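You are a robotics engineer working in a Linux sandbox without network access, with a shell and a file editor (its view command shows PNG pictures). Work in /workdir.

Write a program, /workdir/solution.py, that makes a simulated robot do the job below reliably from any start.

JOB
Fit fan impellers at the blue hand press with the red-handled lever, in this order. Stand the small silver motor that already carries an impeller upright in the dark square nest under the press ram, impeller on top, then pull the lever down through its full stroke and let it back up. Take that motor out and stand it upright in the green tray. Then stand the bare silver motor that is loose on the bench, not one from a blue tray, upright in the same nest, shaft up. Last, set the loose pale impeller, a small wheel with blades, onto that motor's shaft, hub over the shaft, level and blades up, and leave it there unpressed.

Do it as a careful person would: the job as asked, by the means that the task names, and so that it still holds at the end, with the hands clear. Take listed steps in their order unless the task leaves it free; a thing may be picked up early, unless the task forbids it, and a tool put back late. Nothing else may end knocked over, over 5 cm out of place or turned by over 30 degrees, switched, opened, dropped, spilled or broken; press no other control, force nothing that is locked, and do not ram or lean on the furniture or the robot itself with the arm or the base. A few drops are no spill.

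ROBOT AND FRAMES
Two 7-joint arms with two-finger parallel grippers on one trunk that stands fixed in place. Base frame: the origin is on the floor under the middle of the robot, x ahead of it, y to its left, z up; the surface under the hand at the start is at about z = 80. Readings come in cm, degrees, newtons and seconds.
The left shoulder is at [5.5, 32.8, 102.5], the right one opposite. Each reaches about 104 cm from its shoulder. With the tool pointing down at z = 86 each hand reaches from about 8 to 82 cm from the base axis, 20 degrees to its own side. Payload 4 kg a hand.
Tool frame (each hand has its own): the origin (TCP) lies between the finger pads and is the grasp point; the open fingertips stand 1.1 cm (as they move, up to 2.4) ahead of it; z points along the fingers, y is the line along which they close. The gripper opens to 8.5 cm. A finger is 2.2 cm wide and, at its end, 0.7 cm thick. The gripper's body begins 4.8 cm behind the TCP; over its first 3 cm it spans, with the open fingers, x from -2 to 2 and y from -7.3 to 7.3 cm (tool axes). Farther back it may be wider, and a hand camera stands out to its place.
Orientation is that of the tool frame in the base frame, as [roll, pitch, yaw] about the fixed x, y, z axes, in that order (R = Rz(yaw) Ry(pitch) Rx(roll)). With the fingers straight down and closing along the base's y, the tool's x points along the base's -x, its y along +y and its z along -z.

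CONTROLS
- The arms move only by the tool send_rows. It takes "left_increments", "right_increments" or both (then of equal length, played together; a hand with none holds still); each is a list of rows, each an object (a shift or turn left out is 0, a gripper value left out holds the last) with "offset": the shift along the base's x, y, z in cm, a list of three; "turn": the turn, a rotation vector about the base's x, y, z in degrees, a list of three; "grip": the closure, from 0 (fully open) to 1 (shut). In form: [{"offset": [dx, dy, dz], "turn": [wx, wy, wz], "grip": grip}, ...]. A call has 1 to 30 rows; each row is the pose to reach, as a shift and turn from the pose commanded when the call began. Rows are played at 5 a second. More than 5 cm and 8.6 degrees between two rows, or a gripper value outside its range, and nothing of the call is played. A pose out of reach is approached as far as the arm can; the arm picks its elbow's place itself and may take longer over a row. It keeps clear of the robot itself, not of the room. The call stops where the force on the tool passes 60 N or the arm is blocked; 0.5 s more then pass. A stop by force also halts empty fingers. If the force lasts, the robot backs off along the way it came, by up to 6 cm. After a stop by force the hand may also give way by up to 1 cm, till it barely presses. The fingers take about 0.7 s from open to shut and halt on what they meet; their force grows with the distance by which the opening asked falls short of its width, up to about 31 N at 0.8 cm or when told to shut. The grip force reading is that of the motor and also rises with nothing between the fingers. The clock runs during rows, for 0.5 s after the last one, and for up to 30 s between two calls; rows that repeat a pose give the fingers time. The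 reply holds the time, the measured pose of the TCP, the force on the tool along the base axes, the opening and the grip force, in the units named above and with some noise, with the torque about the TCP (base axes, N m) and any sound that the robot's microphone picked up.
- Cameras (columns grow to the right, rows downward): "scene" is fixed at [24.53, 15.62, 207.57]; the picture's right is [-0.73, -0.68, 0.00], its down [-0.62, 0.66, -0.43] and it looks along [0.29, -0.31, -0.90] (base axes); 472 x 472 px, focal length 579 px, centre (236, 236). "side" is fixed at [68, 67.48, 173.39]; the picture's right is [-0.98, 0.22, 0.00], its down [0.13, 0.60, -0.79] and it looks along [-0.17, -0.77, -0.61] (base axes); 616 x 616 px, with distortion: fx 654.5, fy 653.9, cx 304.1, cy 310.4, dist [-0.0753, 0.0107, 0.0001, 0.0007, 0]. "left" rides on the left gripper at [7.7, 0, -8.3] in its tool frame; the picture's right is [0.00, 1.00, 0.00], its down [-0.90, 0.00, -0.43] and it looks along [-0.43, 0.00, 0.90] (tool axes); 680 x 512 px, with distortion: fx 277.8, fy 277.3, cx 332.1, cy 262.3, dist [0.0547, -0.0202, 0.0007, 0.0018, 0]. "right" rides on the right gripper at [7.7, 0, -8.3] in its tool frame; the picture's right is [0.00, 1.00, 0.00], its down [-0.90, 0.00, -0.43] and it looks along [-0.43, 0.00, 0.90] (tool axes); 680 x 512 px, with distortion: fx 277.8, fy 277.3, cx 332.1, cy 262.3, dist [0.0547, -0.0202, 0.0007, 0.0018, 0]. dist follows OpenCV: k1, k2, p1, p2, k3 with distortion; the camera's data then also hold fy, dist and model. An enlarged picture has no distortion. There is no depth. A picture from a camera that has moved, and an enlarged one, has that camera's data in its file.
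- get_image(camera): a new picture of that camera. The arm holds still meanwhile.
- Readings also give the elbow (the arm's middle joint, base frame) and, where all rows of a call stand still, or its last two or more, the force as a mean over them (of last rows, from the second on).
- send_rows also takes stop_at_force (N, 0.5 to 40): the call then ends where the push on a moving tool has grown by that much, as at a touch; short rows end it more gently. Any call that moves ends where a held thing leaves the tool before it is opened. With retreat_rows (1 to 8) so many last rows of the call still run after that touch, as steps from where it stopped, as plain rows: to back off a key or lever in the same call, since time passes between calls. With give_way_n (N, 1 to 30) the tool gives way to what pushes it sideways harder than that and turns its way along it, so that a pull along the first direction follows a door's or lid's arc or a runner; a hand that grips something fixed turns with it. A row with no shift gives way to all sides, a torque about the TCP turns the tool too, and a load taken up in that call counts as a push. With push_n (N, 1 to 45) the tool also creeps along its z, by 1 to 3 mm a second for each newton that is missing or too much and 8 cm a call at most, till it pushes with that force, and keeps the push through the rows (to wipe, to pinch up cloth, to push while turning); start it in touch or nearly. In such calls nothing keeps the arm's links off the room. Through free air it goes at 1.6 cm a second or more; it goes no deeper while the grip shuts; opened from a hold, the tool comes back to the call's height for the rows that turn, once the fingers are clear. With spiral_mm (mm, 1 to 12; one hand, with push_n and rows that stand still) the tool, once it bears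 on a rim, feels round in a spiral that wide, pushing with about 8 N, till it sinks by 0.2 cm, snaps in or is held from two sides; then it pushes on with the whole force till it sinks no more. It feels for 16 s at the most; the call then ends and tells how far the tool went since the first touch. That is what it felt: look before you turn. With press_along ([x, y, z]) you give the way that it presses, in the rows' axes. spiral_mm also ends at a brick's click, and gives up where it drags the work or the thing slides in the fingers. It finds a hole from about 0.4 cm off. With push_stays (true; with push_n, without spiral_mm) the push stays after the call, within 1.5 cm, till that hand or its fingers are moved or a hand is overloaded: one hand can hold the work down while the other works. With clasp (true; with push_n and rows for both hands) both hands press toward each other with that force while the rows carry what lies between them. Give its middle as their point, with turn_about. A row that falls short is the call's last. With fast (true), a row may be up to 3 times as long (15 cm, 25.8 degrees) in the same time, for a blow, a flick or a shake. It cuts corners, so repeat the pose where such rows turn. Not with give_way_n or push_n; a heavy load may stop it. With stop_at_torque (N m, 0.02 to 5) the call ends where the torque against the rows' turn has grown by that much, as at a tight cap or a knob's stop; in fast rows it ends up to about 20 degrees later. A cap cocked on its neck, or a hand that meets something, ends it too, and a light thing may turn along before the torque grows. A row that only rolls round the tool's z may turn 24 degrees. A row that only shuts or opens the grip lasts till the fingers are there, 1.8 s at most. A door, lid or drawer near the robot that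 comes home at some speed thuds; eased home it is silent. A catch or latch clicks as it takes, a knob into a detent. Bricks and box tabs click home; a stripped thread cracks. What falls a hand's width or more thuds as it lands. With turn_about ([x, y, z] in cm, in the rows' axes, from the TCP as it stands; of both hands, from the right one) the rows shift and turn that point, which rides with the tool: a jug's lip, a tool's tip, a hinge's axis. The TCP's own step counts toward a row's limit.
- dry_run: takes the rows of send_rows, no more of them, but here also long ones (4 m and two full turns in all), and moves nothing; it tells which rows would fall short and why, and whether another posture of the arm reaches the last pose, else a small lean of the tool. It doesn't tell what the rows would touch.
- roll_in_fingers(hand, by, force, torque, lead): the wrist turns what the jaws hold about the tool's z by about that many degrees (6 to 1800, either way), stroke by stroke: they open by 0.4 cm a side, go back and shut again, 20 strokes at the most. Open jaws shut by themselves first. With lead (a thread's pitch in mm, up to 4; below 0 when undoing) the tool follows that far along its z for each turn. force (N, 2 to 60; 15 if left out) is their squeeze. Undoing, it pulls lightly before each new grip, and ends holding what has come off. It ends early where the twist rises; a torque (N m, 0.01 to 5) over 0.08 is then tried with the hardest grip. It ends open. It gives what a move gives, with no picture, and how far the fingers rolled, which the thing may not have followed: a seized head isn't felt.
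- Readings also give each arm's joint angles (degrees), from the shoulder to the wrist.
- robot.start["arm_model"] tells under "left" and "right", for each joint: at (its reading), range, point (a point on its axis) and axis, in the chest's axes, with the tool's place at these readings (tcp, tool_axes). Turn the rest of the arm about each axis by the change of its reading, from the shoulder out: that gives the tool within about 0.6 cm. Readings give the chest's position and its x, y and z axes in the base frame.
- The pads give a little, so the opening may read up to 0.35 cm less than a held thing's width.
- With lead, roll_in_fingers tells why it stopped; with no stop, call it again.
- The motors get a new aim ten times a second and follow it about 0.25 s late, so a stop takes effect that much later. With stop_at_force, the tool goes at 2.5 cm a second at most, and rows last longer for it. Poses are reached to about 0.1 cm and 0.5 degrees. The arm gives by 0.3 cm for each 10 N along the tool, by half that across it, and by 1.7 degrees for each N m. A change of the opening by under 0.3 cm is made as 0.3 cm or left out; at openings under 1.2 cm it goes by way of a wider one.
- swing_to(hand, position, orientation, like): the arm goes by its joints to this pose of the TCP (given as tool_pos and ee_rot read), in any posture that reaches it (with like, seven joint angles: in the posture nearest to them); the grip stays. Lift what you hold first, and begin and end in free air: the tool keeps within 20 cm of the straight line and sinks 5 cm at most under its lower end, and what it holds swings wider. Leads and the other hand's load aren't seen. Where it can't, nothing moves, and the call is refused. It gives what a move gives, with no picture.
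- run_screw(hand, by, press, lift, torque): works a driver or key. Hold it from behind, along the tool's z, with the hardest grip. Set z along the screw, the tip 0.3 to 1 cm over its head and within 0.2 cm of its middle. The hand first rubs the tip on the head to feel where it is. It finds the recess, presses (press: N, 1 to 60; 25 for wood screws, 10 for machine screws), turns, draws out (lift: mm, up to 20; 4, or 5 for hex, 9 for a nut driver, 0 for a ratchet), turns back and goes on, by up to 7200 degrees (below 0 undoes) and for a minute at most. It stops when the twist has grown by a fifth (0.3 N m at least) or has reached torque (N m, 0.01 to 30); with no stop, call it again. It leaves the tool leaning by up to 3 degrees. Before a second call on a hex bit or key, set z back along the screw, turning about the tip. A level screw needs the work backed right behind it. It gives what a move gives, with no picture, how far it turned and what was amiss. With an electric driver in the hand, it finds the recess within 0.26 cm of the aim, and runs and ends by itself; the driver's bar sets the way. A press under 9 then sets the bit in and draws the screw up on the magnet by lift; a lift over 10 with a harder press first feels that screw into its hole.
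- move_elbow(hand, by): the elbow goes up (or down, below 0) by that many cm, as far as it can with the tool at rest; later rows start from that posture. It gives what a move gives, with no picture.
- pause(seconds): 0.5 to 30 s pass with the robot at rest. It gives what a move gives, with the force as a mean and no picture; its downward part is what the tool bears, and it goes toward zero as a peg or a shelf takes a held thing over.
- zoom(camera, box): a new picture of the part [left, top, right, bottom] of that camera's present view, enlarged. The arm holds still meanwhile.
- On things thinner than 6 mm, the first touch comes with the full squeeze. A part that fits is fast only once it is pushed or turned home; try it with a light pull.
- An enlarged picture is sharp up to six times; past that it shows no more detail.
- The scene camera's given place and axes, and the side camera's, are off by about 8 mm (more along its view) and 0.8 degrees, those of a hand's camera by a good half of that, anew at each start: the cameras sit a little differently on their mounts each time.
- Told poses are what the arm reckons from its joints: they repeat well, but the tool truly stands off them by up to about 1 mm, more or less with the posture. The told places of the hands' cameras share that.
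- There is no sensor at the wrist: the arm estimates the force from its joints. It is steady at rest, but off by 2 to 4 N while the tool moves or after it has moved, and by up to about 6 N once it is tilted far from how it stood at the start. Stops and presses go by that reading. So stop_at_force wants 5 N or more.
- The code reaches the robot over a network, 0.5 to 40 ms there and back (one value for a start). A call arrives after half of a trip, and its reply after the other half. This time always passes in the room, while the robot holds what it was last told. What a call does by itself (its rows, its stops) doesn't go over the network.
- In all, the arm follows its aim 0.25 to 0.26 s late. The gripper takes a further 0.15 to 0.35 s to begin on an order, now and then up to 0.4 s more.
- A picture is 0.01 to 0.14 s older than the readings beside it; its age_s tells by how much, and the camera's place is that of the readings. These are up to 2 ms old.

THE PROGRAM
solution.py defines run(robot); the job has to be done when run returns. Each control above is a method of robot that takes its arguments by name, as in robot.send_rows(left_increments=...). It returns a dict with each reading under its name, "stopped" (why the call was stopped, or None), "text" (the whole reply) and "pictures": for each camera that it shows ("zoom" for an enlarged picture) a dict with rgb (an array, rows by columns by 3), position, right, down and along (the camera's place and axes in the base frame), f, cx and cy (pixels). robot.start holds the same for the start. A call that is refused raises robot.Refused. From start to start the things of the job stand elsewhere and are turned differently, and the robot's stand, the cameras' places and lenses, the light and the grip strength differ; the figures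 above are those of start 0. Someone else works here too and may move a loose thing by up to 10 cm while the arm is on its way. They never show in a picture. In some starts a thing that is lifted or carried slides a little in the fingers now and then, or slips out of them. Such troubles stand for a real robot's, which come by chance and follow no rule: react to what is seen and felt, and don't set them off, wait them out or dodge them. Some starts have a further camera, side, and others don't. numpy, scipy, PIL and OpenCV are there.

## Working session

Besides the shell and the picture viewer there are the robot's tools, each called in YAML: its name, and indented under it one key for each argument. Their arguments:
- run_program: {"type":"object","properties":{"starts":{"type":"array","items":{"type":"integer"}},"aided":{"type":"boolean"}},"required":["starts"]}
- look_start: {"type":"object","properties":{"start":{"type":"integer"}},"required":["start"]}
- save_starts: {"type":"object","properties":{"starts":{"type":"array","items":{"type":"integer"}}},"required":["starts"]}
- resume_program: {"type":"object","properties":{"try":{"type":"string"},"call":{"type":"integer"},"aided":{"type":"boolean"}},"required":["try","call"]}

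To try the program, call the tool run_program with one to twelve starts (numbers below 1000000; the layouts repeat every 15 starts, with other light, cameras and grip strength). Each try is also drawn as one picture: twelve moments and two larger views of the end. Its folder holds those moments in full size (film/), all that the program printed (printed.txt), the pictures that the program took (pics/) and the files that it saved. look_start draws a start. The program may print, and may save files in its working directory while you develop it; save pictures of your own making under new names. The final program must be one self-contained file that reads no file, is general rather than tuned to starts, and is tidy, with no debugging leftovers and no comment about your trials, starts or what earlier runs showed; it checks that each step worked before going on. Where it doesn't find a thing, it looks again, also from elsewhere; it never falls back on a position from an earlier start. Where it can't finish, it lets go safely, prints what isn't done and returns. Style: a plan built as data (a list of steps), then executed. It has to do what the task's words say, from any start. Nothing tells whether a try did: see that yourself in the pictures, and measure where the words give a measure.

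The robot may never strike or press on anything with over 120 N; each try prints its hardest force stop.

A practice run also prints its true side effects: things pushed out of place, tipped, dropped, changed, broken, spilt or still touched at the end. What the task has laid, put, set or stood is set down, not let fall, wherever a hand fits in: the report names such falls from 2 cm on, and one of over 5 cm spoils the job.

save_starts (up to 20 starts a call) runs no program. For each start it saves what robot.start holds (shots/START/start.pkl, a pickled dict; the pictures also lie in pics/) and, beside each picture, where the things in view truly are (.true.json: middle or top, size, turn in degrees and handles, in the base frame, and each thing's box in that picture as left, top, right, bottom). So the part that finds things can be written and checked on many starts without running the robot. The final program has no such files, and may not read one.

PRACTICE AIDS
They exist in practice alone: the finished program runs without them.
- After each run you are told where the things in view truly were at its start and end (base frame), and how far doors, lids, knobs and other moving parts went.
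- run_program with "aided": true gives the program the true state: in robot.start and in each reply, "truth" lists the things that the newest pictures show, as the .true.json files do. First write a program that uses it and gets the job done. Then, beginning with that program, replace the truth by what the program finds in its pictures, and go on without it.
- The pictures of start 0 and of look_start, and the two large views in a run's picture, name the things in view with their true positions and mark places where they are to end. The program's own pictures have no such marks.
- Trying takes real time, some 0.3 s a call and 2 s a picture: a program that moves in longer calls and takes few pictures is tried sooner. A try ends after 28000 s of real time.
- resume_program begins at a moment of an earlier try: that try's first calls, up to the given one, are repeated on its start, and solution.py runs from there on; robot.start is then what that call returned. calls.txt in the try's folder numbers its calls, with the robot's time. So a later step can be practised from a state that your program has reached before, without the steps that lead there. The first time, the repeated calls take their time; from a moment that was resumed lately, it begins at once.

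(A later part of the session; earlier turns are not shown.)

run_program:
  starts: [30,31,32,33,34,35,36,37,38,39,40,41]
  aided: true

```text
start 30: the program ran to its end; ended at 20 s after 13 calls; force stops 0; side effects: none; picture: runs/019_start30/film.png
truly, at the start (base frame, cm): motor with loose impeller middle [56.9, 0.5, 82.6], turned 3.0 degrees; arbor press nest top [68.0, 3.0, 83.8], turned -90.0 degrees; arbor press lever middle [74.5, -3.0, 116.3], turned to -0.0 degrees (shut 0.0, open 100.0); passed tray top [49.2, -45.5, 80.4], turned -92.0 degrees; untested small motor middle [47.2, -18.0, 82.6], turned 145.0 degrees; unchecked impeller middle [40.6, -13.8, 80.8], turned 82.0 degrees; motor tester ram middle [70.0, -30.0, 103.9], slid to 0.0 (shut 0.0, open 8.5); passed tray middle [49.2, -45.5, 81.5], turned -92.0 degrees; motor tester power switch middle [67.5, -42.7, 84.8], turned to 0.0 degrees (shut 0.0, open 70.0); arbor press ram middle [68.0, 3.0, 106.5], slid to -0.0 (shut 0.0, open 6.0); motor tester start button middle [68.1, -48.0, 84.5], slid to -0.0 (shut 0.0, open 0.4)
truly, at the end (base frame, cm): motor with loose impeller middle [56.9, 0.5, 82.6], turned 3.0 degrees; arbor press nest top [68.0, 3.0, 83.8], turned -90.0 degrees; arbor press lever middle [74.5, -3.0, 116.3], turned to -0.0 degrees (shut 0.0, open 100.0); passed tray top [49.2, -45.5, 80.4], turned -92.0 degrees; untested small motor middle [47.2, -18.0, 82.6], turned 145.0 degrees; unchecked impeller middle [40.6, -13.8, 80.8], turned 82.0 degrees; motor tester ram middle [70.0, -30.0, 103.9], slid to 0.0 (shut 0.0, open 8.5); impeller middle [56.9, 0.5, 85.5], slid to 0.0 (shut 0.0, open 0.5); arbor press ram middle [68.0, 3.0, 106.5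], slid to -0.0 (shut 0.0, open 6.0); passed tray middle [49.2, -45.5, 81.5], turned -92.0 degrees; motor bench tools drawer middle [42.0, -23.0, 69.0], slid to 0.0 (shut 0.0, open 35.2); motor reject tray middle [40.0, -68.3, 82.5], turned 0.0 degrees; motor tester power switch middle [67.5, -42.7, 84.8], turned to 0.0 degrees (shut 0.0, open 70.0); motor tester start button middle [68.1, -48.0, 84.5], slid to -0.0 (shut 0.0, open 0.4)
truly, parts that move: arbor press lever turns from 0 (shut) to 100 (open) degrees: -0 at the start, -0 to -0 on the way, -0 at the end; motor tester ram slides from 0 (shut) to 85 (open) mm: 0 at the start, 0 to 0 on the way, 0 at the end; motor tester power switch turns from 0 (shut) to 70 (open) degrees: 0 at the start, 0 to 0 on the way, 0 at the end; arbor press ram slides from 0 (shut) to 60 (open) mm: -0 at the start, -0 to -0 on the way, -0 at the end; motor tester start button slides from 0 (shut) to 4 (open) mm: -0 at the start, -0 to -0 on the way, -0 at the end; impeller balancer power switch turns from 0 (shut) to 70 (open) degrees: 0 at the start, 0 to 0 on the way, 0 at the end; impeller slides from 0 (shut) to 5 (open) mm: 0 at the start, 0 to 0 on the way, 0 at the end; motor bench tools drawer slides from 0 (shut) to 352 (open) mm: 0 at the start, 0 to 0 on the way, 0 at the end
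19.6 [[-107, -16, -81, 90, -16, 92, -155], [15, -15, -1, 124, 11, 36, -18], [27, 12, -40, 101, 47, 62, -85], [51, 37, -38, 66, 57, 73, -78]] [4.8 4.8 5.4]

start 31: the program ran to its end; ended at 19 s after 13 calls; force stops 0; side effects: none; picture: runs/019_start31/film.png
truly, at the start (base frame, cm): motor with loose impeller middle [65.6, 19.3, 82.6], turned 137.0 degrees; arbor press nest top [68.0, 8.0, 83.8], turned -90.0 degrees; arbor press lever middle [74.5, 2.0, 116.3], turned to -0.0 degrees (shut 0.0, open 100.0); passed tray top [37.9, -22.1, 80.4], turned 90.0 degrees; untested small motor middle [51.5, 6.1, 82.6], turned 90.0 degrees; unchecked impeller middle [39.9, -3.9, 80.8], turned -77.0 degrees; passed tray middle [37.9, -22.1, 81.5], turned 90.0 degrees; motor reject tray middle [40.0, -48.1, 82.5], turned 0.0 degrees; motor tester ram middle [70.0, -25.0, 103.9], slid to 0.0 (shut 0.0, open 8.5); arbor press ram middle [68.0, 8.0, 106.5], slid to -0.0 (shut 0.0, open 6.0); motor tester power switch middle [67.5, -37.7, 84.8], turned to 0.0 degrees (shut 0.0, open 70.0); impeller middle [65.6, 19.3, 85.5], slid to 0.0 (shut 0.0, open 0.5); motor tester start button middle [68.1, -43.0, 84.5], slid to -0.0 (shut 0.0, open 0.4)
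truly, at the end (base frame, cm): motor with loose impeller middle [65.6, 19.3, 82.6], turned 137.0 degrees; arbor press nest top [68.0, 8.0, 83.8], turned -90.0 degrees; arbor press lever middle [74.5, 2.0, 116.3], turned to -0.0 degrees (shut 0.0, open 100.0); passed tray top [37.9, -22.1, 80.4], turned 90.0 degrees; untested small motor middle [51.5, 6.1, 82.6], turned 90.0 degrees; unchecked impeller middle [39.9, -3.9, 80.8], turned -77.0 degrees; passed tray middle [37.9, -22.1, 81.5], turned 90.0 degrees; motor tester ram middle [70.0, -25.0, 103.9], slid to 0.0 (shut 0.0, open 8.5); motor reject tray middle [40.0, -48.1, 82.5], turned 0.0 degrees; motor tester power switch middle [67.5, -37.7, 84.8], turned to 0.0 degrees (shut 0.0, open 70.0); motor bench tools drawer middle [42.0, -18.0, 69.0], slid to 0.0 (shut 0.0, open 35.2); arbor press ram middle [68.0, 8.0, 106.5], slid to -0.0 (shut 0.0, open 6.0); to check tray middle [38.0, -73.1, 81.5], turned -90.0 degrees; motor tester start button middle [68.1, -43.0, 84.5], slid to -0.0 (shut 0.0, open 0.4)
truly, parts that move: arbor press lever turns from 0 (shut) to 100 (open) degrees: -0 at the start, -0 to -0 on the way, -0 at the end; motor tester ram slides from 0 (shut) to 85 (open) mm: 0 at the start, 0 to 0 on the way, 0 at the end; arbor press ram slides from 0 (shut) to 60 (open) mm: -0 at the start, -0 to -0 on the way, -0 at the end; motor tester power switch turns from 0 (shut) to 70 (open) degrees: 0 at the start, 0 to 0 on the way, 0 at the end; impeller slides from 0 (shut) to 5 (open) mm: 0 at the start, 0 to 0 on the way, 0 at the end; motor tester start button slides from 0 (shut) to 4 (open) mm: -0 at the start, -0 to -0 on the way, -0 at the end; impeller balancer power switch turns from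 0 (shut) to 70 (open) degrees: 0 at the start, 0 to 0 on the way, 0 at the end; motor bench tools drawer slides from 0 (shut) to 352 (open) mm: 0 at the start, 0 to 0 on the way, 0 at the end
18.9 [[-108, -20, -78, 90, -19, 94, -150], [15, -15, -1, 124, 11, 37, -18], [26, 12, -41, 101, 47, 62, -86], [50, 38, -40, 66, 59, 74, -78]] [4.8 4.8 5.4]

start 32: the program ran to its end; ended at 20 s after 13 calls; force stops 0; side effects: none; picture: runs/019_start32/film.png
truly, at the start (base frame, cm): motor with loose impeller middle [56.8, 9.9, 82.6], turned 165.0 degrees; arbor press nest top [68.0, 3.0, 83.8], turned -90.0 degrees; arbor press lever middle [74.5, -3.0, 116.3], turned to -0.0 degrees (shut 0.0, open 100.0); passed tray top [50.0, -42.3, 80.4], turned -102.0 degrees; untested small motor middle [64.5, -7.0, 82.6], turned 7.0 degrees; unchecked impeller middle [50.0, -22.0, 80.8], turned -64.0 degrees; motor tester ram middle [70.0, -30.0, 103.9], slid to 0.0 (shut 0.0, open 8.5); passed tray middle [50.0, -42.3, 81.5], turned -102.0 degrees; impeller middle [56.8, 9.9, 85.5], slid to 0.0 (shut 0.0, open 0.5); motor tester power switch middle [67.5, -42.7, 84.8], turned to 0.0 degrees (shut 0.0, open 70.0); arbor press ram middle [68.0, 3.0, 106.5], slid to -0.0 (shut 0.0, open 6.0); motor tester start button middle [68.1, -48.0, 84.5], slid to -0.0 (shut 0.0, open 0.4)
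truly, at the end (base frame, cm): motor with loose impeller middle [56.8, 9.9, 82.6], turned 165.0 degrees; arbor press nest top [68.0, 3.0, 83.8], turned -90.0 degrees; arbor press lever middle [74.5, -3.0, 116.3], turned to -0.0 degrees (shut 0.0, open 100.0); passed tray top [50.0, -42.3, 80.4], turned -102.0 degrees; untested small motor middle [64.5, -7.0, 82.6], turned 7.0 degrees; unchecked impeller middle [50.0, -22.0, 80.8], turned -64.0 degrees; motor tester ram middle [70.0, -30.0, 103.9], slid to 0.0 (shut 0.0, open 8.5); passed tray middle [50.0, -42.3, 81.5], turned -102.0 degrees; arbor press ram middle [68.0, 3.0, 106.5], slid to -0.0 (shut 0.0, open 6.0); motor bench tools drawer middle [42.0, -23.0, 69.0], slid to 0.0 (shut 0.0, open 35.2); motor reject tray middle [40.0, -68.7, 82.5], turned 0.0 degrees; motor tester power switch middle [67.5, -42.7, 84.8], turned to 0.0 degrees (shut 0.0, open 70.0); impeller middle [56.8, 9.9, 85.5], slid to 0.0 (shut 0.0, open 0.5); motor tester start button middle [68.1, -48.0, 84.5], slid to -0.0 (shut 0.0, open 0.4)
truly, parts that move: arbor press lever turns from 0 (shut) to 100 (open) degrees: -0 at the start, -0 to -0 on the way, -0 at the end; motor tester ram slides from 0 (shut) to 85 (open) mm: 0 at the start, 0 to 0 on the way, 0 at the end; impeller slides from 0 (shut) to 5 (open) mm: 0 at the start, 0 to 0 on the way, 0 at the end; motor tester power switch turns from 0 (shut) to 70 (open) degrees: 0 at the start, 0 to 0 on the way, 0 at the end; arbor press ram slides from 0 (shut) to 60 (open) mm: -0 at the start, -0 to -0 on the way, -0 at the end; motor tester start button slides from 0 (shut) to 4 (open) mm: -0 at the start, -0 to -0 on the way, -0 at the end; impeller balancer power switch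 turns from 0 (shut) to 70 (open) degrees: 0 at the start, 0 to 0 on the way, 0 at the end; motor bench tools drawer slides from 0 (shut) to 352 (open) mm: 0 at the start, 0 to 0 on the way, 0 at the end
19.6 [[-107, -16, -81, 90, -16, 92, -155], [15, -15, -1, 124, 11, 36, -18], [26, 12, -40, 101, 46, 62, -85], [51, 37, -38, 66, 57, 73, -78]] [4.8 4.8 5.4]

start 33: the program ran to its end; ended at 22 s after 14 calls; force stops 0; side effects: none; picture: runs/019_start33/film.png
truly, at the start (base frame, cm): motor with loose impeller middle [51.6, 8.8, 82.6], turned -58.0 degrees; arbor press nest top [68.0, 8.0, 83.8], turned -90.0 degrees; arbor press lever middle [74.5, 2.0, 116.3], turned to -0.0 degrees (shut 0.0, open 100.0); passed tray top [39.9, -24.6, 80.4], turned -136.0 degrees; untested small motor middle [44.6, 20.5, 82.6], turned 142.0 degrees; unchecked impeller middle [45.3, -3.3, 80.8], turned 5.0 degrees; passed tray middle [39.9, -24.6, 81.5], turned -136.0 degrees; motor tester ram middle [70.0, -25.0, 103.9], slid to 0.0 (shut 0.0, open 8.5); motor reject tray middle [40.0, -51.1, 82.5], turned 0.0 degrees; impeller middle [51.6, 8.8, 85.5], slid to 0.0 (shut 0.0, open 0.5); arbor press ram middle [68.0, 8.0, 106.5], slid to -0.0 (shut 0.0, open 6.0); motor tester power switch middle [67.5, -37.7, 84.8], turned to 0.0 degrees (shut 0.0, open 70.0); motor tester start button middle [68.1, -43.0, 84.5], slid to -0.0 (shut 0.0, open 0.4)
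truly, at the end (base frame, cm): motor with loose impeller middle [51.6, 8.8, 82.6], turned -58.0 degrees; arbor press nest top [68.0, 8.0, 83.8], turned -90.0 degrees; arbor press lever middle [74.5, 2.0, 116.3], turned to -0.0 degrees (shut 0.0, open 100.0); passed tray top [39.9, -24.6, 80.4], turned -136.0 degrees; untested small motor middle [44.6, 20.5, 82.6], turned 142.0 degrees; unchecked impeller middle [45.3, -3.3, 80.8], turned 5.0 degrees; passed tray middle [39.9, -24.6, 81.5], turned -136.0 degrees; motor tester ram middle [70.0, -25.0, 103.9], slid to 0.0 (shut 0.0, open 8.5); motor tester power switch middle [67.5, -37.7, 84.8], turned to 0.0 degrees (shut 0.0, open 70.0); motor bench tools drawer middle [42.0, -18.0, 69.0], slid to 0.0 (shut 0.0, open 35.2); impeller middle [51.6, 8.8, 85.5], slid to 0.0 (shut 0.0, open 0.5); motor reject tray middle [40.0, -51.1, 82.5], turned 0.0 degrees; arbor press ram middle [68.0, 8.0, 106.5], slid to -0.0 (shut 0.0, open 6.0); motor tester start button middle [68.1, -43.0, 84.5], slid to -0.0 (shut 0.0, open 0.4); to check tray middle [38.0, -76.1, 81.5], turned -90.0 degrees
truly, parts that move: arbor press lever turns from 0 (shut) to 100 (open) degrees: -0 at the start, -0 to -0 on the way, -0 at the end; motor tester ram slides from 0 (shut) to 85 (open) mm: 0 at the start, 0 to 0 on the way, 0 at the end; impeller slides from 0 (shut) to 5 (open) mm: 0 at the start, 0 to 0 on the way, 0 at the end; arbor press ram slides from 0 (shut) to 60 (open) mm: -0 at the start, -0 to -0 on the way, -0 at the end; motor tester power switch turns from 0 (shut) to 70 (open) degrees: 0 at the start, 0 to 0 on the way, 0 at the end; motor tester start button slides from 0 (shut) to 4 (open) mm: -0 at the start, -0 to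 -0 on the way, -0 at the end; impeller balancer power switch turns from 0 (shut) to 70 (open) degrees: 0 at the start, 0 to 0 on the way, 0 at the end; motor bench tools drawer slides from 0 (shut) to 352 (open) mm: 0 at the start, 0 to 0 on the way, 0 at the end
21.5 [[104, -28, 70, 93, 26, 96, 147], [16, -15, -1, 124, 11, 36, -18], [28, 12, -39, 101, 47, 62, -85], [50, 37, -39, 66, 57, 74, -78]] [4.8 4.8 5.4]

start 34: the program ran to its end; ended at 20 s after 13 calls; force stops 0; side effects: none; picture: runs/019_start34/film.png
truly, at the start (base frame, cm): motor with loose impeller middle [59.3, 27.4, 82.6], turned 174.0 degrees; arbor press nest top [68.0, 8.0, 83.8], turned -90.0 degrees; arbor press lever middle [74.5, 2.0, 116.3], turned to -0.0 degrees (shut 0.0, open 100.0); passed tray top [35.1, -25.1, 80.4], turned 153.0 degrees; untested small motor middle [43.4, -8.0, 82.6], turned -25.0 degrees; unchecked impeller middle [50.0, -0.7, 80.8], turned 171.0 degrees; passed tray middle [35.1, -25.1, 81.5], turned 153.0 degrees; motor reject tray middle [40.0, -47.8, 82.5], turned 0.0 degrees; motor tester ram middle [70.0, -25.0, 103.9], slid to 0.0 (shut 0.0, open 8.5); impeller middle [59.3, 27.4, 85.5], slid to 0.0 (shut 0.0, open 0.5); arbor press ram middle [68.0, 8.0, 106.5], slid to -0.0 (shut 0.0, open 6.0); motor tester power switch middle [67.5, -37.7, 84.8], turned to 0.0 degrees (shut 0.0, open 70.0); motor tester start button middle [68.1, -43.0, 84.5], slid to -0.0 (shut 0.0, open 0.4)
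truly, at the end (base frame, cm): motor with loose impeller middle [59.3, 27.4, 82.6], turned 174.0 degrees; arbor press nest top [68.0, 8.0, 83.8], turned -90.0 degrees; arbor press lever middle [74.5, 2.0, 116.3], turned to -0.0 degrees (shut 0.0, open 100.0); passed tray top [35.1, -25.1, 80.4], turned 153.0 degrees; untested small motor middle [43.4, -8.0, 82.6], turned -25.0 degrees; unchecked impeller middle [50.0, -0.7, 80.8], turned 171.0 degrees; passed tray middle [35.1, -25.1, 81.5], turned 153.0 degrees; motor tester ram middle [70.0, -25.0, 103.9], slid to 0.0 (shut 0.0, open 8.5); motor reject tray middle [40.0, -47.8, 82.5], turned 0.0 degrees; motor tester power switch middle [67.5, -37.7, 84.8], turned to 0.0 degrees (shut 0.0, open 70.0); motor bench tools drawer middle [42.0, -18.0, 69.0], slid to 0.0 (shut 0.0, open 35.2); arbor press ram middle [68.0, 8.0, 106.5], slid to -0.0 (shut 0.0, open 6.0); to check tray middle [38.0, -72.8, 81.5], turned -90.0 degrees; motor tester start button middle [68.1, -43.0, 84.5], slid to -0.0 (shut 0.0, open 0.4)
truly, parts that move: arbor press lever turns from 0 (shut) to 100 (open) degrees: -0 at the start, -0 to -0 on the way, -0 at the end; motor tester ram slides from 0 (shut) to 85 (open) mm: 0 at the start, 0 to 0 on the way, 0 at the end; impeller slides from 0 (shut) to 5 (open) mm: 0 at the start, 0 to 0 on the way, 0 at the end; arbor press ram slides from 0 (shut) to 60 (open) mm: -0 at the start, -0 to -0 on the way, -0 at the end; motor tester power switch turns from 0 (shut) to 70 (open) degrees: 0 at the start, 0 to 0 on the way, 0 at the end; motor tester start button slides from 0 (shut) to 4 (open) mm: -0 at the start, -0 to -0 on the way, -0 at the end; impeller balancer power switch turns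 from 0 (shut) to 70 (open) degrees: 0 at the start, 0 to 0 on the way, 0 at the end; motor bench tools drawer slides from 0 (shut) to 352 (open) mm: 0 at the start, 0 to 0 on the way, 0 at the end
19.6 [[-106, -14, -85, 90, -14, 91, -159], [16, -15, 0, 124, 10, 37, -18], [27, 12, -40, 101, 47, 62, -85], [50, 38, -40, 66, 58, 74, -78]] [4.8 4.8 5.4]

start 35: the program ran to its end; ended at 19 s after 13 calls; force stops 0; side effects: none; picture: runs/019_start35/film.png
truly, at the start (base frame, cm): motor with loose impeller middle [60.0, 19.8, 82.6], turned -91.0 degrees; arbor press nest top [73.0, 13.0, 83.8], turned -90.0 degrees; arbor press lever middle [79.5, 7.0, 116.3], turned to -0.0 degrees (shut 0.0, open 100.0); passed tray top [36.9, -6.4, 80.4], turned 83.0 degrees; untested small motor middle [40.8, 12.5, 82.6], turned 114.0 degrees; unchecked impeller middle [54.9, -0.2, 80.8], turned 118.0 degrees; motor reject tray middle [45.0, -44.3, 82.5], turned 0.0 degrees; impeller middle [60.0, 19.8, 85.5], slid to 0.0 (shut 0.0, open 0.5); motor tester ram middle [75.0, -20.0, 103.9], slid to 0.0 (shut 0.0, open 8.5); arbor press ram middle [73.0, 13.0, 106.5], slid to -0.0 (shut 0.0, open 6.0); passed tray middle [36.9, -6.4, 81.5], turned 83.0 degrees
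truly, at the end (base frame, cm): motor with loose impeller middle [60.0, 19.8, 82.6], turned -91.0 degrees; arbor press nest top [73.0, 13.0, 83.8], turned -90.0 degrees; arbor press lever middle [79.5, 7.0, 116.3], turned to -0.0 degrees (shut 0.0, open 100.0); passed tray top [36.9, -6.4, 80.4], turned 83.0 degrees; untested small motor middle [40.8, 12.5, 82.6], turned 114.0 degrees; unchecked impeller middle [54.9, -0.2, 80.8], turned 118.0 degrees; passed tray middle [36.9, -6.4, 81.5], turned 83.0 degrees; motor tester ram middle [75.0, -20.0, 103.9], slid to 0.0 (shut 0.0, open 8.5); motor reject tray middle [45.0, -44.3, 82.5], turned 0.0 degrees; motor tester power switch middle [72.5, -32.7, 84.8], turned to 0.0 degrees (shut 0.0, open 70.0); motor bench tools drawer middle [47.0, -13.0, 69.0], slid to 0.0 (shut 0.0, open 35.2); motor tester start button middle [73.1, -38.0, 84.5], slid to -0.0 (shut 0.0, open 0.4); to check tray middle [43.0, -69.3, 81.5], turned -90.0 degrees
truly, parts that move: arbor press lever turns from 0 (shut) to 100 (open) degrees: -0 at the start, -0 to -0 on the way, -0 at the end; impeller slides from 0 (shut) to 5 (open) mm: 0 at the start, 0 to 0 on the way, 0 at the end; motor tester ram slides from 0 (shut) to 85 (open) mm: 0 at the start, 0 to 0 on the way, 0 at the end; arbor press ram slides from 0 (shut) to 60 (open) mm: -0 at the start, -0 to -0 on the way, -0 at the end; motor tester power switch turns from 0 (shut) to 70 (open) degrees: 0 at the start, 0 to 0 on the way, 0 at the end; impeller balancer power switch turns from 0 (shut) to 70 (open) degrees: 0 at the start, 0 to 0 on the way, 0 at the end; motor bench tools drawer slides from 0 (shut) to 352 (open) mm: 0 at the start, 0 to 0 on the way, 0 at the end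; motor tester start button slides from 0 (shut) to 4 (open) mm: -0 at the start, -0 to -0 on the way, -0 at the end
19.4 [[-108, -19, -79, 90, -19, 94, -151], [15, -15, -1, 124, 10, 36, -17], [26, 12, -41, 101, 47, 62, -85], [51, 37, -38, 66, 58, 73, -78]] [4.8 4.8 5.4]

start 36: the program ran to its end; ended at 19 s after 13 calls; force stops 0; side effects: none; picture: runs/019_start36/film.png
truly, at the start (base frame, cm): motor with loose impeller middle [55.2, 13.2, 82.6], turned -124.0 degrees; arbor press nest top [68.0, 8.0, 83.8], turned -90.0 degrees; arbor press lever middle [74.5, 2.0, 116.3], turned to -0.0 degrees (shut 0.0, open 100.0); passed tray top [43.4, -40.5, 80.4], turned -118.0 degrees; untested small motor middle [45.5, -2.4, 82.6], turned 126.0 degrees; unchecked impeller middle [44.8, -15.0, 80.8], turned -134.0 degrees; passed tray middle [43.4, -40.5, 81.5], turned -118.0 degrees; motor tester ram middle [70.0, -25.0, 103.9], slid to 0.0 (shut 0.0, open 8.5); impeller middle [55.2, 13.2, 85.5], slid to 0.0 (shut 0.0, open 0.5); arbor press ram middle [68.0, 8.0, 106.5], slid to -0.0 (shut 0.0, open 6.0); motor tester power switch middle [67.5, -37.7, 84.8], turned to 0.0 degrees (shut 0.0, open 70.0); motor tester start button middle [68.1, -43.0, 84.5], slid to -0.0 (shut 0.0, open 0.4); motor reject tray middle [40.0, -64.3, 82.5], turned 0.0 degrees
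truly, at the end (base frame, cm): motor with loose impeller middle [55.2, 13.2, 82.6], turned -124.0 degrees; arbor press nest top [68.0, 8.0, 83.8], turned -90.0 degrees; arbor press lever middle [74.5, 2.0, 116.3], turned to -0.0 degrees (shut 0.0, open 100.0); passed tray top [43.4, -40.5, 80.4], turned -118.0 degrees; untested small motor middle [45.5, -2.4, 82.6], turned 126.0 degrees; unchecked impeller middle [44.8, -15.0, 80.8], turned -134.0 degrees; motor tester ram middle [70.0, -25.0, 103.9], slid to 0.0 (shut 0.0, open 8.5); passed tray middle [43.4, -40.5, 81.5], turned -118.0 degrees; motor tester power switch middle [67.5, -37.7, 84.8], turned to 0.0 degrees (shut 0.0, open 70.0); motor bench tools drawer middle [42.0, -18.0, 69.0], slid to 0.0 (shut 0.0, open 35.2); motor reject tray middle [40.0, -64.3, 82.5], turned 0.0 degrees; arbor press ram middle [68.0, 8.0, 106.5], slid to -0.0 (shut 0.0, open 6.0); motor tester start button middle [68.1, -43.0, 84.5], slid to -0.0 (shut 0.0, open 0.4); impeller middle [55.2, 13.2, 85.5], slid to 0.0 (shut 0.0, open 0.5)
truly, parts that move: arbor press lever turns from 0 (shut) to 100 (open) degrees: -0 at the start, -0 to -0 on the way, -0 at the end; motor tester ram slides from 0 (shut) to 85 (open) mm: 0 at the start, 0 to 0 on the way, 0 at the end; impeller slides from 0 (shut) to 5 (open) mm: 0 at the start, 0 to 0 on the way, 0 at the end; arbor press ram slides from 0 (shut) to 60 (open) mm: -0 at the start, -0 to -0 on the way, -0 at the end; motor tester power switch turns from 0 (shut) to 70 (open) degrees: 0 at the start, 0 to 0 on the way, 0 at the end; motor tester start button slides from 0 (shut) to 4 (open) mm: -0 at the start, -0 to -0 on the way, -0 at the end; impeller balancer power switch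 turns from 0 (shut) to 70 (open) degrees: 0 at the start, 0 to 0 on the way, 0 at the end; motor bench tools drawer slides from 0 (shut) to 352 (open) mm: 0 at the start, 0 to 0 on the way, 0 at the end
18.6 [[-108, -20, -78, 90, -19, 94, -150], [15, -15, -1, 124, 10, 36, -18], [27, 12, -40, 101, 47, 62, -85], [50, 38, -39, 66, 58, 74, -78]] [4.8 4.8 5.4]

start 37: the program ran to its end; ended at 22 s after 14 calls; force stops 0; side effects: none; picture: runs/019_start37/film.png
truly, at the start (base frame, cm): motor with loose impeller middle [59.3, 14.0, 82.6], turned 149.0 degrees; arbor press nest top [73.0, 13.0, 83.8], turned -90.0 degrees; arbor press lever middle [79.5, 7.0, 116.3], turned to -0.0 degrees (shut 0.0, open 100.0); passed tray top [43.7, -15.3, 80.4], turned 135.0 degrees; untested small motor middle [66.4, -2.2, 82.6], turned -148.0 degrees; unchecked impeller middle [46.5, 4.6, 80.8], turned -154.0 degrees; motor reject tray middle [45.0, -41.9, 82.5], turned 0.0 degrees; passed tray middle [43.7, -15.3, 81.5], turned 135.0 degrees; impeller middle [59.3, 14.0, 85.5], slid to 0.0 (shut 0.0, open 0.5); motor tester ram middle [75.0, -20.0, 103.9], slid to 0.0 (shut 0.0, open 8.5); arbor press ram middle [73.0, 13.0, 106.5], slid to -0.0 (shut 0.0, open 6.0); motor tester power switch middle [72.5, -32.7, 84.8], turned to 0.0 degrees (shut 0.0, open 70.0)
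truly, at the end (base frame, cm): motor with loose impeller middle [59.3, 14.0, 82.6], turned 149.0 degrees; arbor press nest top [73.0, 13.0, 83.8], turned -90.0 degrees; arbor press lever middle [79.5, 7.0, 116.3], turned to -0.0 degrees (shut 0.0, open 100.0); passed tray top [43.7, -15.3, 80.4], turned 135.0 degrees; untested small motor middle [66.4, -2.2, 82.6], turned -148.0 degrees; unchecked impeller middle [46.5, 4.6, 80.8], turned -154.0 degrees; passed tray middle [43.7, -15.3, 81.5], turned 135.0 degrees; motor reject tray middle [45.0, -41.9, 82.5], turned 0.0 degrees; motor tester ram middle [75.0, -20.0, 103.9], slid to 0.0 (shut 0.0, open 8.5); motor tester power switch middle [72.5, -32.7, 84.8], turned to 0.0 degrees (shut 0.0, open 70.0); motor bench tools drawer middle [47.0, -13.0, 69.0], slid to 0.0 (shut 0.0, open 35.2); to check tray middle [43.0, -66.9, 81.5], turned -90.0 degrees; motor tester start button middle [73.1, -38.0, 84.5], slid to -0.0 (shut 0.0, open 0.4)
truly, parts that move: arbor press lever turns from 0 (shut) to 100 (open) degrees: -0 at the start, -0 to -0 on the way, -0 at the end; impeller slides from 0 (shut) to 5 (open) mm: 0 at the start, 0 to 0 on the way, 0 at the end; motor tester ram slides from 0 (shut) to 85 (open) mm: 0 at the start, 0 to 0 on the way, 0 at the end; arbor press ram slides from 0 (shut) to 60 (open) mm: -0 at the start, -0 to -0 on the way, -0 at the end; motor tester power switch turns from 0 (shut) to 70 (open) degrees: 0 at the start, 0 to 0 on the way, 0 at the end; impeller balancer power switch turns from 0 (shut) to 70 (open) degrees: 0 at the start, 0 to 0 on the way, 0 at the end; motor bench tools drawer slides from 0 (shut) to 352 (open) mm: 0 at the start, 0 to 0 on the way, 0 at the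 end; motor tester start button slides from 0 (shut) to 4 (open) mm: -0 at the start, -0 to -0 on the way, -0 at the end
21.6 [[104, -28, 70, 93, 26, 96, 147], [19, -15, 2, 124, 12, 37, -19], [30, 12, -36, 101, 46, 61, -84], [51, 38, -39, 66, 58, 74, -77]] [4.8 4.8 5.4]

start 38: the program ran to its end; ended at 19 s after 13 calls; force stops 0; side effects: none; picture: runs/019_start38/film.png
truly, at the start (base frame, cm): motor with loose impeller middle [56.9, 25.3, 82.6], turned 25.0 degrees; arbor press nest top [78.0, 8.0, 83.8], turned -90.0 degrees; arbor press lever middle [84.5, 2.0, 116.3], turned to -0.0 degrees (shut 0.0, open 100.0); passed tray top [45.7, -22.9, 80.4], turned 111.0 degrees; untested small motor middle [66.0, -7.3, 82.6], turned -16.0 degrees; unchecked impeller middle [49.9, -2.2, 80.8], turned -107.0 degrees; impeller middle [56.9, 25.3, 85.5], slid to 0.0 (shut 0.0, open 0.5); passed tray middle [45.7, -22.9, 81.5], turned 111.0 degrees; motor reject tray middle [50.0, -45.7, 82.5], turned 0.0 degrees; motor tester ram middle [80.0, -25.0, 103.9], slid to 0.0 (shut 0.0, open 8.5)
truly, at the end (base frame, cm): motor with loose impeller middle [56.9, 25.3, 82.6], turned 25.0 degrees; arbor press nest top [78.0, 8.0, 83.8], turned -90.0 degrees; arbor press lever middle [84.5, 2.0, 116.3], turned to -0.0 degrees (shut 0.0, open 100.0); passed tray top [45.7, -22.9, 80.4], turned 111.0 degrees; untested small motor middle [66.0, -7.3, 82.6], turned -16.0 degrees; unchecked impeller middle [49.9, -2.2, 80.8], turned -107.0 degrees; passed tray middle [45.7, -22.9, 81.5], turned 111.0 degrees; motor reject tray middle [50.0, -45.7, 82.5], turned 0.0 degrees; motor tester ram middle [80.0, -25.0, 103.9], slid to 0.0 (shut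 0.0, open 8.5); motor bench tools drawer middle [52.0, -18.0, 69.0], slid to 0.0 (shut 0.0, open 35.2)
truly, parts that move: arbor press lever turns from 0 (shut) to 100 (open) degrees: -0 at the start, -0 to -0 on the way, -0 at the end; impeller slides from 0 (shut) to 5 (open) mm: 0 at the start, 0 to 0 on the way, 0 at the end; motor tester ram slides from 0 (shut) to 85 (open) mm: 0 at the start, 0 to 0 on the way, 0 at the end; arbor press ram slides from 0 (shut) to 60 (open) mm: -0 at the start, -0 to -0 on the way, -0 at the end; motor bench tools drawer slides from 0 (shut) to 352 (open) mm: 0 at the start, 0 to 0 on the way, 0 at the end
19.3 [[-108, -19, -79, 90, -19, 94, -151], [15, -15, -1, 124, 10, 37, -18], [26, 12, -40, 101, 47, 62, -86], [50, 38, -40, 66, 58, 74, -78]] [4.8 4.8 5.4]

start 39: the program ran to its end; ended at 22 s after 14 calls; force stops 0; side effects: none; picture: runs/019_start39/film.png
truly, at the start (base frame, cm): motor with loose impeller middle [65.9, 39.8, 82.6], turned 89.0 degrees; arbor press nest top [73.0, 23.0, 83.8], turned -90.0 degrees; arbor press lever middle [79.5, 17.0, 116.3], turned to -0.0 degrees (shut 0.0, open 100.0); passed tray top [58.1, -25.7, 80.4], turned -22.0 degrees; untested small motor middle [58.6, 11.6, 82.6], turned 174.0 degrees; unchecked impeller middle [48.7, 13.7, 80.8], turned 11.0 degrees; motor reject tray middle [45.0, -50.3, 82.5], turned 0.0 degrees; arbor press ram middle [73.0, 23.0, 106.5], slid to -0.0 (shut 0.0, open 6.0); passed tray middle [58.1, -25.7, 81.5], turned -22.0 degrees; impeller middle [65.9, 39.8, 85.5], slid to 0.0 (shut 0.0, open 0.5); impeller balancer power switch middle [56.5, -56.0, 84.0], turned to 0.0 degrees (shut 0.0, open 70.0)
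truly, at the end (base frame, cm): motor with loose impeller middle [65.9, 39.8, 82.6], turned 89.0 degrees; arbor press nest top [73.0, 23.0, 83.8], turned -90.0 degrees; arbor press lever middle [79.5, 17.0, 116.3], turned to -0.0 degrees (shut 0.0, open 100.0); passed tray top [58.1, -25.7, 80.4], turned -22.0 degrees; untested small motor middle [58.6, 11.6, 82.6], turned 174.0 degrees; unchecked impeller middle [48.7, 13.7, 80.8], turned 11.0 degrees; passed tray middle [58.1, -25.7, 81.5], turned -22.0 degrees; motor tester ram middle [75.0, -10.0, 103.9], slid to 0.0 (shut 0.0, open 8.5); motor tester power switch middle [72.5, -22.7, 84.8], turned to 0.0 degrees (shut 0.0, open 70.0); motor reject tray middle [45.0, -50.3, 82.5], turned 0.0 degrees; motor tester start button middle [73.1, -28.0, 84.5], slid to -0.0 (shut 0.0, open 0.4); motor bench tools drawer middle [47.0, -3.0, 69.0], slid to 0.0 (shut 0.0, open 35.2); to check tray middle [43.0, -75.3, 81.5], turned -90.0 degrees; impeller balancer power switch middle [56.5, -56.0, 84.0], turned to 0.0 degrees (shut 0.0, open 70.0)
truly, parts that move: arbor press lever turns from 0 (shut) to 100 (open) degrees: -0 at the start, -0 to -0 on the way, -0 at the end; arbor press ram slides from 0 (shut) to 60 (open) mm: -0 at the start, -0 to -0 on the way, -0 at the end; impeller slides from 0 (shut) to 5 (open) mm: 0 at the start, 0 to 0 on the way, 0 at the end; impeller balancer power switch turns from 0 (shut) to 70 (open) degrees: 0 at the start, 0 to 0 on the way, 0 at the end; motor tester ram slides from 0 (shut) to 85 (open) mm: 0 at the start, 0 to 0 on the way, 0 at the end; motor bench tools drawer slides from 0 (shut) to 352 (open) mm: 0 at the start, 0 to 0 on the way, 0 at the end; motor tester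 power switch turns from 0 (shut) to 70 (open) degrees: 0 at the start, 0 to 0 on the way, 0 at the end; motor tester start button slides from 0 (shut) to 4 (open) mm: -0 at the start, -0 to -0 on the way, -0 at the end
22.1 [[-70, 26, -102, 90, 25, 95, 149], [15, -15, -1, 124, 11, 36, -18], [27, 12, -39, 101, 47, 62, -85], [50, 38, -39, 65, 57, 74, -77]] [4.8 4.8 5.4]

start 40: the program ran to its end; ended at 19 s after 13 calls; force stops 0; side effects: none; picture: runs/019_start40/film.png
truly, at the start (base frame, cm): motor with loose impeller middle [53.3, 8.0, 82.6], turned 56.0 degrees; arbor press nest top [68.0, 8.0, 83.8], turned -90.0 degrees; arbor press lever middle [74.5, 2.0, 116.3], turned to -0.0 degrees (shut 0.0, open 100.0); passed tray top [49.6, -43.7, 80.4], turned -164.0 degrees; untested small motor middle [34.4, -13.2, 82.6], turned -100.0 degrees; unchecked impeller middle [51.3, -14.2, 80.8], turned 22.0 degrees; motor tester ram middle [70.0, -25.0, 103.9], slid to 0.0 (shut 0.0, open 8.5); passed tray middle [49.6, -43.7, 81.5], turned -164.0 degrees; arbor press ram middle [68.0, 8.0, 106.5], slid to -0.0 (shut 0.0, open 6.0); impeller middle [53.3, 8.0, 85.5], slid to 0.0 (shut 0.0, open 0.5); motor tester power switch middle [67.5, -37.7, 84.8], turned to 0.0 degrees (shut 0.0, open 70.0); motor tester start button middle [68.1, -43.0, 84.5], slid to -0.0 (shut 0.0, open 0.4); motor reject tray middle [40.0, -64.4, 82.5], turned 0.0 degrees
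truly, at the end (base frame, cm): motor with loose impeller middle [53.3, 8.0, 82.6], turned 56.0 degrees; arbor press nest top [68.0, 8.0, 83.8], turned -90.0 degrees; arbor press lever middle [74.5, 2.0, 116.3], turned to -0.0 degrees (shut 0.0, open 100.0); passed tray top [49.6, -43.7, 80.4], turned -164.0 degrees; untested small motor middle [34.4, -13.2, 82.6], turned -100.0 degrees; unchecked impeller middle [51.3, -14.2, 80.8], turned 22.0 degrees; motor tester ram middle [70.0, -25.0, 103.9], slid to 0.0 (shut 0.0, open 8.5); passed tray middle [49.6, -43.7, 81.5], turned -164.0 degrees; motor tester power switch middle [67.5, -37.7, 84.8], turned to 0.0 degrees (shut 0.0, open 70.0); motor bench tools drawer middle [42.0, -18.0, 69.0], slid to 0.0 (shut 0.0, open 35.2); impeller middle [53.3, 8.0, 85.5], slid to 0.0 (shut 0.0, open 0.5); arbor press ram middle [68.0, 8.0, 106.5], slid to -0.0 (shut 0.0, open 6.0); motor reject tray middle [40.0, -64.4, 82.5], turned 0.0 degrees; motor tester start button middle [68.1, -43.0, 84.5], slid to -0.0 (shut 0.0, open 0.4)
truly, parts that move: arbor press lever turns from 0 (shut) to 100 (open) degrees: -0 at the start, -0 to -0 on the way, -0 at the end; motor tester ram slides from 0 (shut) to 85 (open) mm: 0 at the start, 0 to 0 on the way, 0 at the end; arbor press ram slides from 0 (shut) to 60 (open) mm: -0 at the start, -0 to -0 on the way, -0 at the end; impeller slides from 0 (shut) to 5 (open) mm: 0 at the start, 0 to 0 on the way, 0 at the end; motor tester power switch turns from 0 (shut) to 70 (open) degrees: 0 at the start, 0 to 0 on the way, 0 at the end; motor tester start button slides from 0 (shut) to 4 (open) mm: -0 at the start, -0 to -0 on the way, -0 at the end; impeller balancer power switch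 turns from 0 (shut) to 70 (open) degrees: 0 at the start, 0 to 0 on the way, 0 at the end; motor bench tools drawer slides from 0 (shut) to 352 (open) mm: 0 at the start, 0 to 0 on the way, 0 at the end
19.1 [[-106, -15, -83, 90, -15, 92, -157], [15, -15, -1, 124, 11, 36, -18], [27, 12, -40, 101, 47, 61, -85], [51, 38, -39, 66, 58, 74, -78]] [4.8 4.8 5.4]

start 41: the program ran to its end; ended at 22 s after 14 calls; force stops 0; side effects: none; picture: runs/019_start41/film.png
truly, at the start (base frame, cm): motor with loose impeller middle [54.9, 22.8, 82.6], turned 72.0 degrees; arbor press nest top [68.0, 8.0, 83.8], turned -90.0 degrees; arbor press lever middle [74.5, 2.0, 116.3], turned to -0.0 degrees (shut 0.0, open 100.0); passed tray top [39.5, -21.6, 80.4], turned 87.0 degrees; untested small motor middle [54.5, 16.0, 82.6], turned -14.0 degrees; unchecked impeller middle [40.7, -1.4, 80.8], turned 124.0 degrees; impeller middle [54.9, 22.8, 85.5], slid to 0.0 (shut 0.0, open 0.5); motor reject tray middle [40.0, -47.3, 82.5], turned 0.0 degrees; passed tray middle [39.5, -21.6, 81.5], turned 87.0 degrees; motor tester ram middle [70.0, -25.0, 103.9], slid to 0.0 (shut 0.0, open 8.5); arbor press ram middle [68.0, 8.0, 106.5], slid to -0.0 (shut 0.0, open 6.0); motor tester power switch middle [67.5, -37.7, 84.8], turned to 0.0 degrees (shut 0.0, open 70.0); motor tester start button middle [68.1, -43.0, 84.5], slid to -0.0 (shut 0.0, open 0.4)
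truly, at the end (base frame, cm): motor with loose impeller middle [54.9, 22.8, 82.6], turned 72.0 degrees; arbor press nest top [68.0, 8.0, 83.8], turned -90.0 degrees; arbor press lever middle [74.5, 2.0, 116.3], turned to -0.0 degrees (shut 0.0, open 100.0); passed tray top [39.5, -21.6, 80.4], turned 87.0 degrees; untested small motor middle [54.5, 16.0, 82.6], turned -14.0 degrees; unchecked impeller middle [40.7, -1.4, 80.8], turned 124.0 degrees; passed tray middle [39.5, -21.6, 81.5], turned 87.0 degrees; motor tester ram middle [70.0, -25.0, 103.9], slid to 0.0 (shut 0.0, open 8.5); motor reject tray middle [40.0, -47.3, 82.5], turned 0.0 degrees; motor tester power switch middle [67.5, -37.7, 84.8], turned to 0.0 degrees (shut 0.0, open 70.0); motor bench tools drawer middle [42.0, -18.0, 69.0], slid to 0.0 (shut 0.0, open 35.2); arbor press ram middle [68.0, 8.0, 106.5], slid to -0.0 (shut 0.0, open 6.0); to check tray middle [38.0, -72.3, 81.5], turned -90.0 degrees; motor tester start button middle [68.1, -43.0, 84.5], slid to -0.0 (shut 0.0, open 0.4)
truly, parts that move: arbor press lever turns from 0 (shut) to 100 (open) degrees: -0 at the start, -0 to -0 on the way, -0 at the end; impeller slides from 0 (shut) to 5 (open) mm: 0 at the start, 0 to 0 on the way, 0 at the end; motor tester ram slides from 0 (shut) to 85 (open) mm: 0 at the start, 0 to 0 on the way, 0 at the end; arbor press ram slides from 0 (shut) to 60 (open) mm: -0 at the start, -0 to -0 on the way, -0 at the end; motor tester power switch turns from 0 (shut) to 70 (open) degrees: 0 at the start, 0 to 0 on the way, 0 at the end; motor tester start button slides from 0 (shut) to 4 (open) mm: -0 at the start, -0 to -0 on the way, -0 at the end; impeller balancer power switch turns from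 0 (shut) to 70 (open) degrees: 0 at the start, 0 to 0 on the way, 0 at the end; motor bench tools drawer slides from 0 (shut) to 352 (open) mm: 0 at the start, 0 to 0 on the way, 0 at the end
21.5 [[109, -33, 66, 93, 31, 100, 139], [16, -15, -1, 124, 11, 36, -18], [27, 12, -39, 101, 47, 62, -85], [50, 37, -39, 66, 58, 73, -78]] [4.8 4.8 5.4]
```

run_program:
  starts: [42,43,44]
  aided: true

```text
start 42: the program ran to its end; ended at 19 s after 13 calls; force stops 0; side effects: none; picture: runs/020_start42/film.png
truly, at the start (base frame, cm): motor with loose impeller middle [48.7, 25.9, 82.6], turned 24.0 degrees; arbor press nest top [68.0, 13.0, 83.8], turned -90.0 degrees; arbor press lever middle [74.5, 7.0, 116.3], turned to -0.0 degrees (shut 0.0, open 100.0); passed tray top [41.3, -24.1, 80.4], turned -95.0 degrees; untested small motor middle [51.1, 32.9, 82.6], turned -143.0 degrees; unchecked impeller middle [41.4, -5.9, 80.8], turned -26.0 degrees; impeller middle [48.7, 25.9, 85.5], slid to 0.0 (shut 0.0, open 0.5); passed tray middle [41.3, -24.1, 81.5], turned -95.0 degrees; motor reject tray middle [40.0, -46.2, 82.5], turned 0.0 degrees; motor tester ram middle [70.0, -20.0, 103.9], slid to 0.0 (shut 0.0, open 8.5); arbor press ram middle [68.0, 13.0, 106.5], slid to -0.0 (shut 0.0, open 6.0); motor tester power switch middle [67.5, -32.7, 84.8], turned to 0.0 degrees (shut 0.0, open 70.0); motor tester start button middle [68.1, -38.0, 84.5], slid to -0.0 (shut 0.0, open 0.4)
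truly, at the end (base frame, cm): motor with loose impeller middle [48.7, 25.9, 82.6], turned 24.0 degrees; arbor press nest top [68.0, 13.0, 83.8], turned -90.0 degrees; arbor press lever middle [74.5, 7.0, 116.3], turned to -0.0 degrees (shut 0.0, open 100.0); passed tray top [41.3, -24.1, 80.4], turned -95.0 degrees; untested small motor middle [51.1, 32.9, 82.6], turned -143.0 degrees; unchecked impeller middle [41.4, -5.9, 80.8], turned -26.0 degrees; passed tray middle [41.3, -24.1, 81.5], turned -95.0 degrees; motor tester ram middle [70.0, -20.0, 103.9], slid to 0.0 (shut 0.0, open 8.5); motor reject tray middle [40.0, -46.2, 82.5], turned 0.0 degrees; motor tester power switch middle [67.5, -32.7, 84.8], turned to 0.0 degrees (shut 0.0, open 70.0); motor tester start button middle [68.1, -38.0, 84.5], slid to -0.0 (shut 0.0, open 0.4); to check tray middle [38.0, -71.2, 81.5], turned -90.0 degrees; motor bench tools drawer middle [42.0, -13.0, 69.0], slid to 0.0 (shut 0.0, open 35.2); arbor press ram middle [68.0, 13.0, 106.5], slid to -0.0 (shut 0.0, open 6.0)
truly, parts that move: arbor press lever turns from 0 (shut) to 100 (open) degrees: -0 at the start, -0 to -0 on the way, -0 at the end; impeller slides from 0 (shut) to 5 (open) mm: 0 at the start, 0 to 0 on the way, 0 at the end; motor tester ram slides from 0 (shut) to 85 (open) mm: 0 at the start, 0 to 0 on the way, 0 at the end; arbor press ram slides from 0 (shut) to 60 (open) mm: -0 at the start, -0 to -0 on the way, -0 at the end; motor tester power switch turns from 0 (shut) to 70 (open) degrees: 0 at the start, 0 to 0 on the way, 0 at the end; motor tester start button slides from 0 (shut) to 4 (open) mm: -0 at the start, -0 to -0 on the way, -0 at the end; impeller balancer power switch turns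 from 0 (shut) to 70 (open) degrees: 0 at the start, 0 to 0 on the way, 0 at the end; motor bench tools drawer slides from 0 (shut) to 352 (open) mm: 0 at the start, 0 to 0 on the way, 0 at the end
19.3 [[-108, -17, -81, 90, -17, 93, -154], [15, -15, -1, 124, 11, 36, -18], [27, 12, -40, 101, 47, 62, -86], [51, 37, -38, 66, 57, 73, -77]] [4.8 4.8 5.4]

start 43: the program ran to its end; ended at 22 s after 14 calls; force stops 0; side effects: none; picture: runs/020_start43/film.png
truly, at the start (base frame, cm): motor with loose impeller middle [69.9, 17.5, 82.6], turned 60.0 degrees; arbor press nest top [78.0, 18.0, 83.8], turned -90.0 degrees; arbor press lever middle [84.5, 12.0, 116.3], turned to -0.0 degrees (shut 0.0, open 100.0); passed tray top [46.5, -20.0, 80.4], turned -168.0 degrees; untested small motor middle [63.2, 6.7, 82.6], turned -164.0 degrees; unchecked impeller middle [54.9, 1.1, 80.8], turned 97.0 degrees; motor reject tray middle [50.0, -41.2, 82.5], turned 0.0 degrees; passed tray middle [46.5, -20.0, 81.5], turned -168.0 degrees; arbor press ram middle [78.0, 18.0, 106.5], slid to -0.0 (shut 0.0, open 6.0)
truly, at the end (base frame, cm): motor with loose impeller middle [69.9, 17.5, 82.6], turned 60.0 degrees; arbor press nest top [78.0, 18.0, 83.8], turned -90.0 degrees; arbor press lever middle [84.5, 12.0, 116.3], turned to -0.0 degrees (shut 0.0, open 100.0); passed tray top [46.5, -20.0, 80.4], turned -168.0 degrees; untested small motor middle [63.2, 6.7, 82.6], turned -164.0 degrees; unchecked impeller middle [54.9, 1.1, 80.8], turned 97.0 degrees; passed tray middle [46.5, -20.0, 81.5], turned -168.0 degrees; motor reject tray middle [50.0, -41.2, 82.5], turned 0.0 degrees; motor tester ram middle [80.0, -15.0, 103.9], slid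 to 0.0 (shut 0.0, open 8.5); motor bench tools drawer middle [52.0, -8.0, 69.0], slid to 0.0 (shut 0.0, open 35.2); motor tester power switch middle [77.5, -27.7, 84.8], turned to 0.0 degrees (shut 0.0, open 70.0); motor tester start button middle [78.1, -33.0, 84.5], slid to -0.0 (shut 0.0, open 0.4)
truly, parts that move: arbor press lever turns from 0 (shut) to 100 (open) degrees: -0 at the start, -0 to -0 on the way, -0 at the end; arbor press ram slides from 0 (shut) to 60 (open) mm: -0 at the start, -0 to -0 on the way, -0 at the end; impeller balancer power switch turns from 0 (shut) to 70 (open) degrees: 0 at the start, 0 to 0 on the way, 0 at the end; impeller slides from 0 (shut) to 5 (open) mm: 0 at the start, 0 to 0 on the way, 0 at the end; motor bench tools drawer slides from 0 (shut) to 352 (open) mm: 0 at the start, 0 to 0 on the way, 0 at the end; motor tester ram slides from 0 (shut) to 85 (open) mm: 0 at the start, 0 to 0 on the way, 0 at the end; motor tester power switch turns from 0 (shut) to 70 (open) degrees: 0 at the start, 0 to 0 on the way, 0 at the end; motor tester start button slides from 0 (shut) to 4 (open) mm: -0 at the start, -0 to -0 on the way, -0 at the end
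21.9 [[104, -28, 70, 93, 26, 96, 147], [18, -16, 1, 124, 12, 36, -19], [29, 12, -37, 101, 46, 61, -84], [50, 38, -39, 65, 58, 74, -77]] [4.8 4.8 5.4]

start 44: the program ran to its end; ended at 21 s after 14 calls; force stops 0; side effects: none; picture: runs/020_start44/film.png
truly, at the start (base frame, cm): motor with loose impeller middle [66.6, 20.7, 82.6], turned -122.0 degrees; arbor press nest top [83.0, 13.0, 83.8], turned -90.0 degrees; arbor press lever middle [89.5, 7.0, 116.3], turned to -0.0 degrees (shut 0.0, open 100.0); passed tray top [57.6, -26.4, 80.4], turned 14.0 degrees; untested small motor middle [54.6, 21.7, 82.6], turned 120.0 degrees; unchecked impeller middle [54.6, -9.0, 80.8], turned 91.0 degrees; passed tray middle [57.6, -26.4, 81.5], turned 14.0 degrees; impeller middle [66.6, 20.7, 85.5], slid to 0.0 (shut 0.0, open 0.5); motor reject tray middle [58.4, -52.0, 82.5], turned 0.0 degrees
truly, at the end (base frame, cm): motor with loose impeller middle [66.6, 20.7, 82.6], turned -122.0 degrees; arbor press nest top [83.0, 13.0, 83.8], turned -90.0 degrees; arbor press lever middle [89.5, 7.0, 116.3], turned to -0.0 degrees (shut 0.0, open 100.0); passed tray top [57.6, -26.4, 80.4], turned 14.0 degrees; untested small motor middle [54.6, 21.7, 82.6], turned 120.0 degrees; unchecked impeller middle [54.6, -9.0, 80.8], turned 91.0 degrees; passed tray middle [57.6, -26.4, 81.5], turned 14.0 degrees; motor bench tools drawer middle [57.0, -13.0, 69.0], slid to 0.0 (shut 0.0, open 35.2); motor tester ram middle [85.0, -20.0, 103.9], slid to 0.0 (shut 0.0, open 8.5); motor reject tray middle [58.4, -52.0, 82.5], turned 0.0 degrees
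truly, parts that move: arbor press lever turns from 0 (shut) to 100 (open) degrees: -0 at the start, -0 to -0 on the way, -0 at the end; impeller slides from 0 (shut) to 5 (open) mm: 0 at the start, 0 to 0 on the way, 0 at the end; arbor press ram slides from 0 (shut) to 60 (open) mm: -0 at the start, -0 to -0 on the way, -0 at the end; motor bench tools drawer slides from 0 (shut) to 352 (open) mm: 0 at the start, 0 to 0 on the way, 0 at the end; motor tester ram slides from 0 (shut) to 85 (open) mm: 0 at the start, 0 to 0 on the way, 0 at the end
20.9 [[106, -30, 69, 93, 28, 98, 144], [16, -15, 0, 124, 11, 37, -18], [27, 12, -40, 100, 47, 62, -85], [50, 37, -40, 66, 59, 74, -78]] [4.8 4.8 5.4]
```

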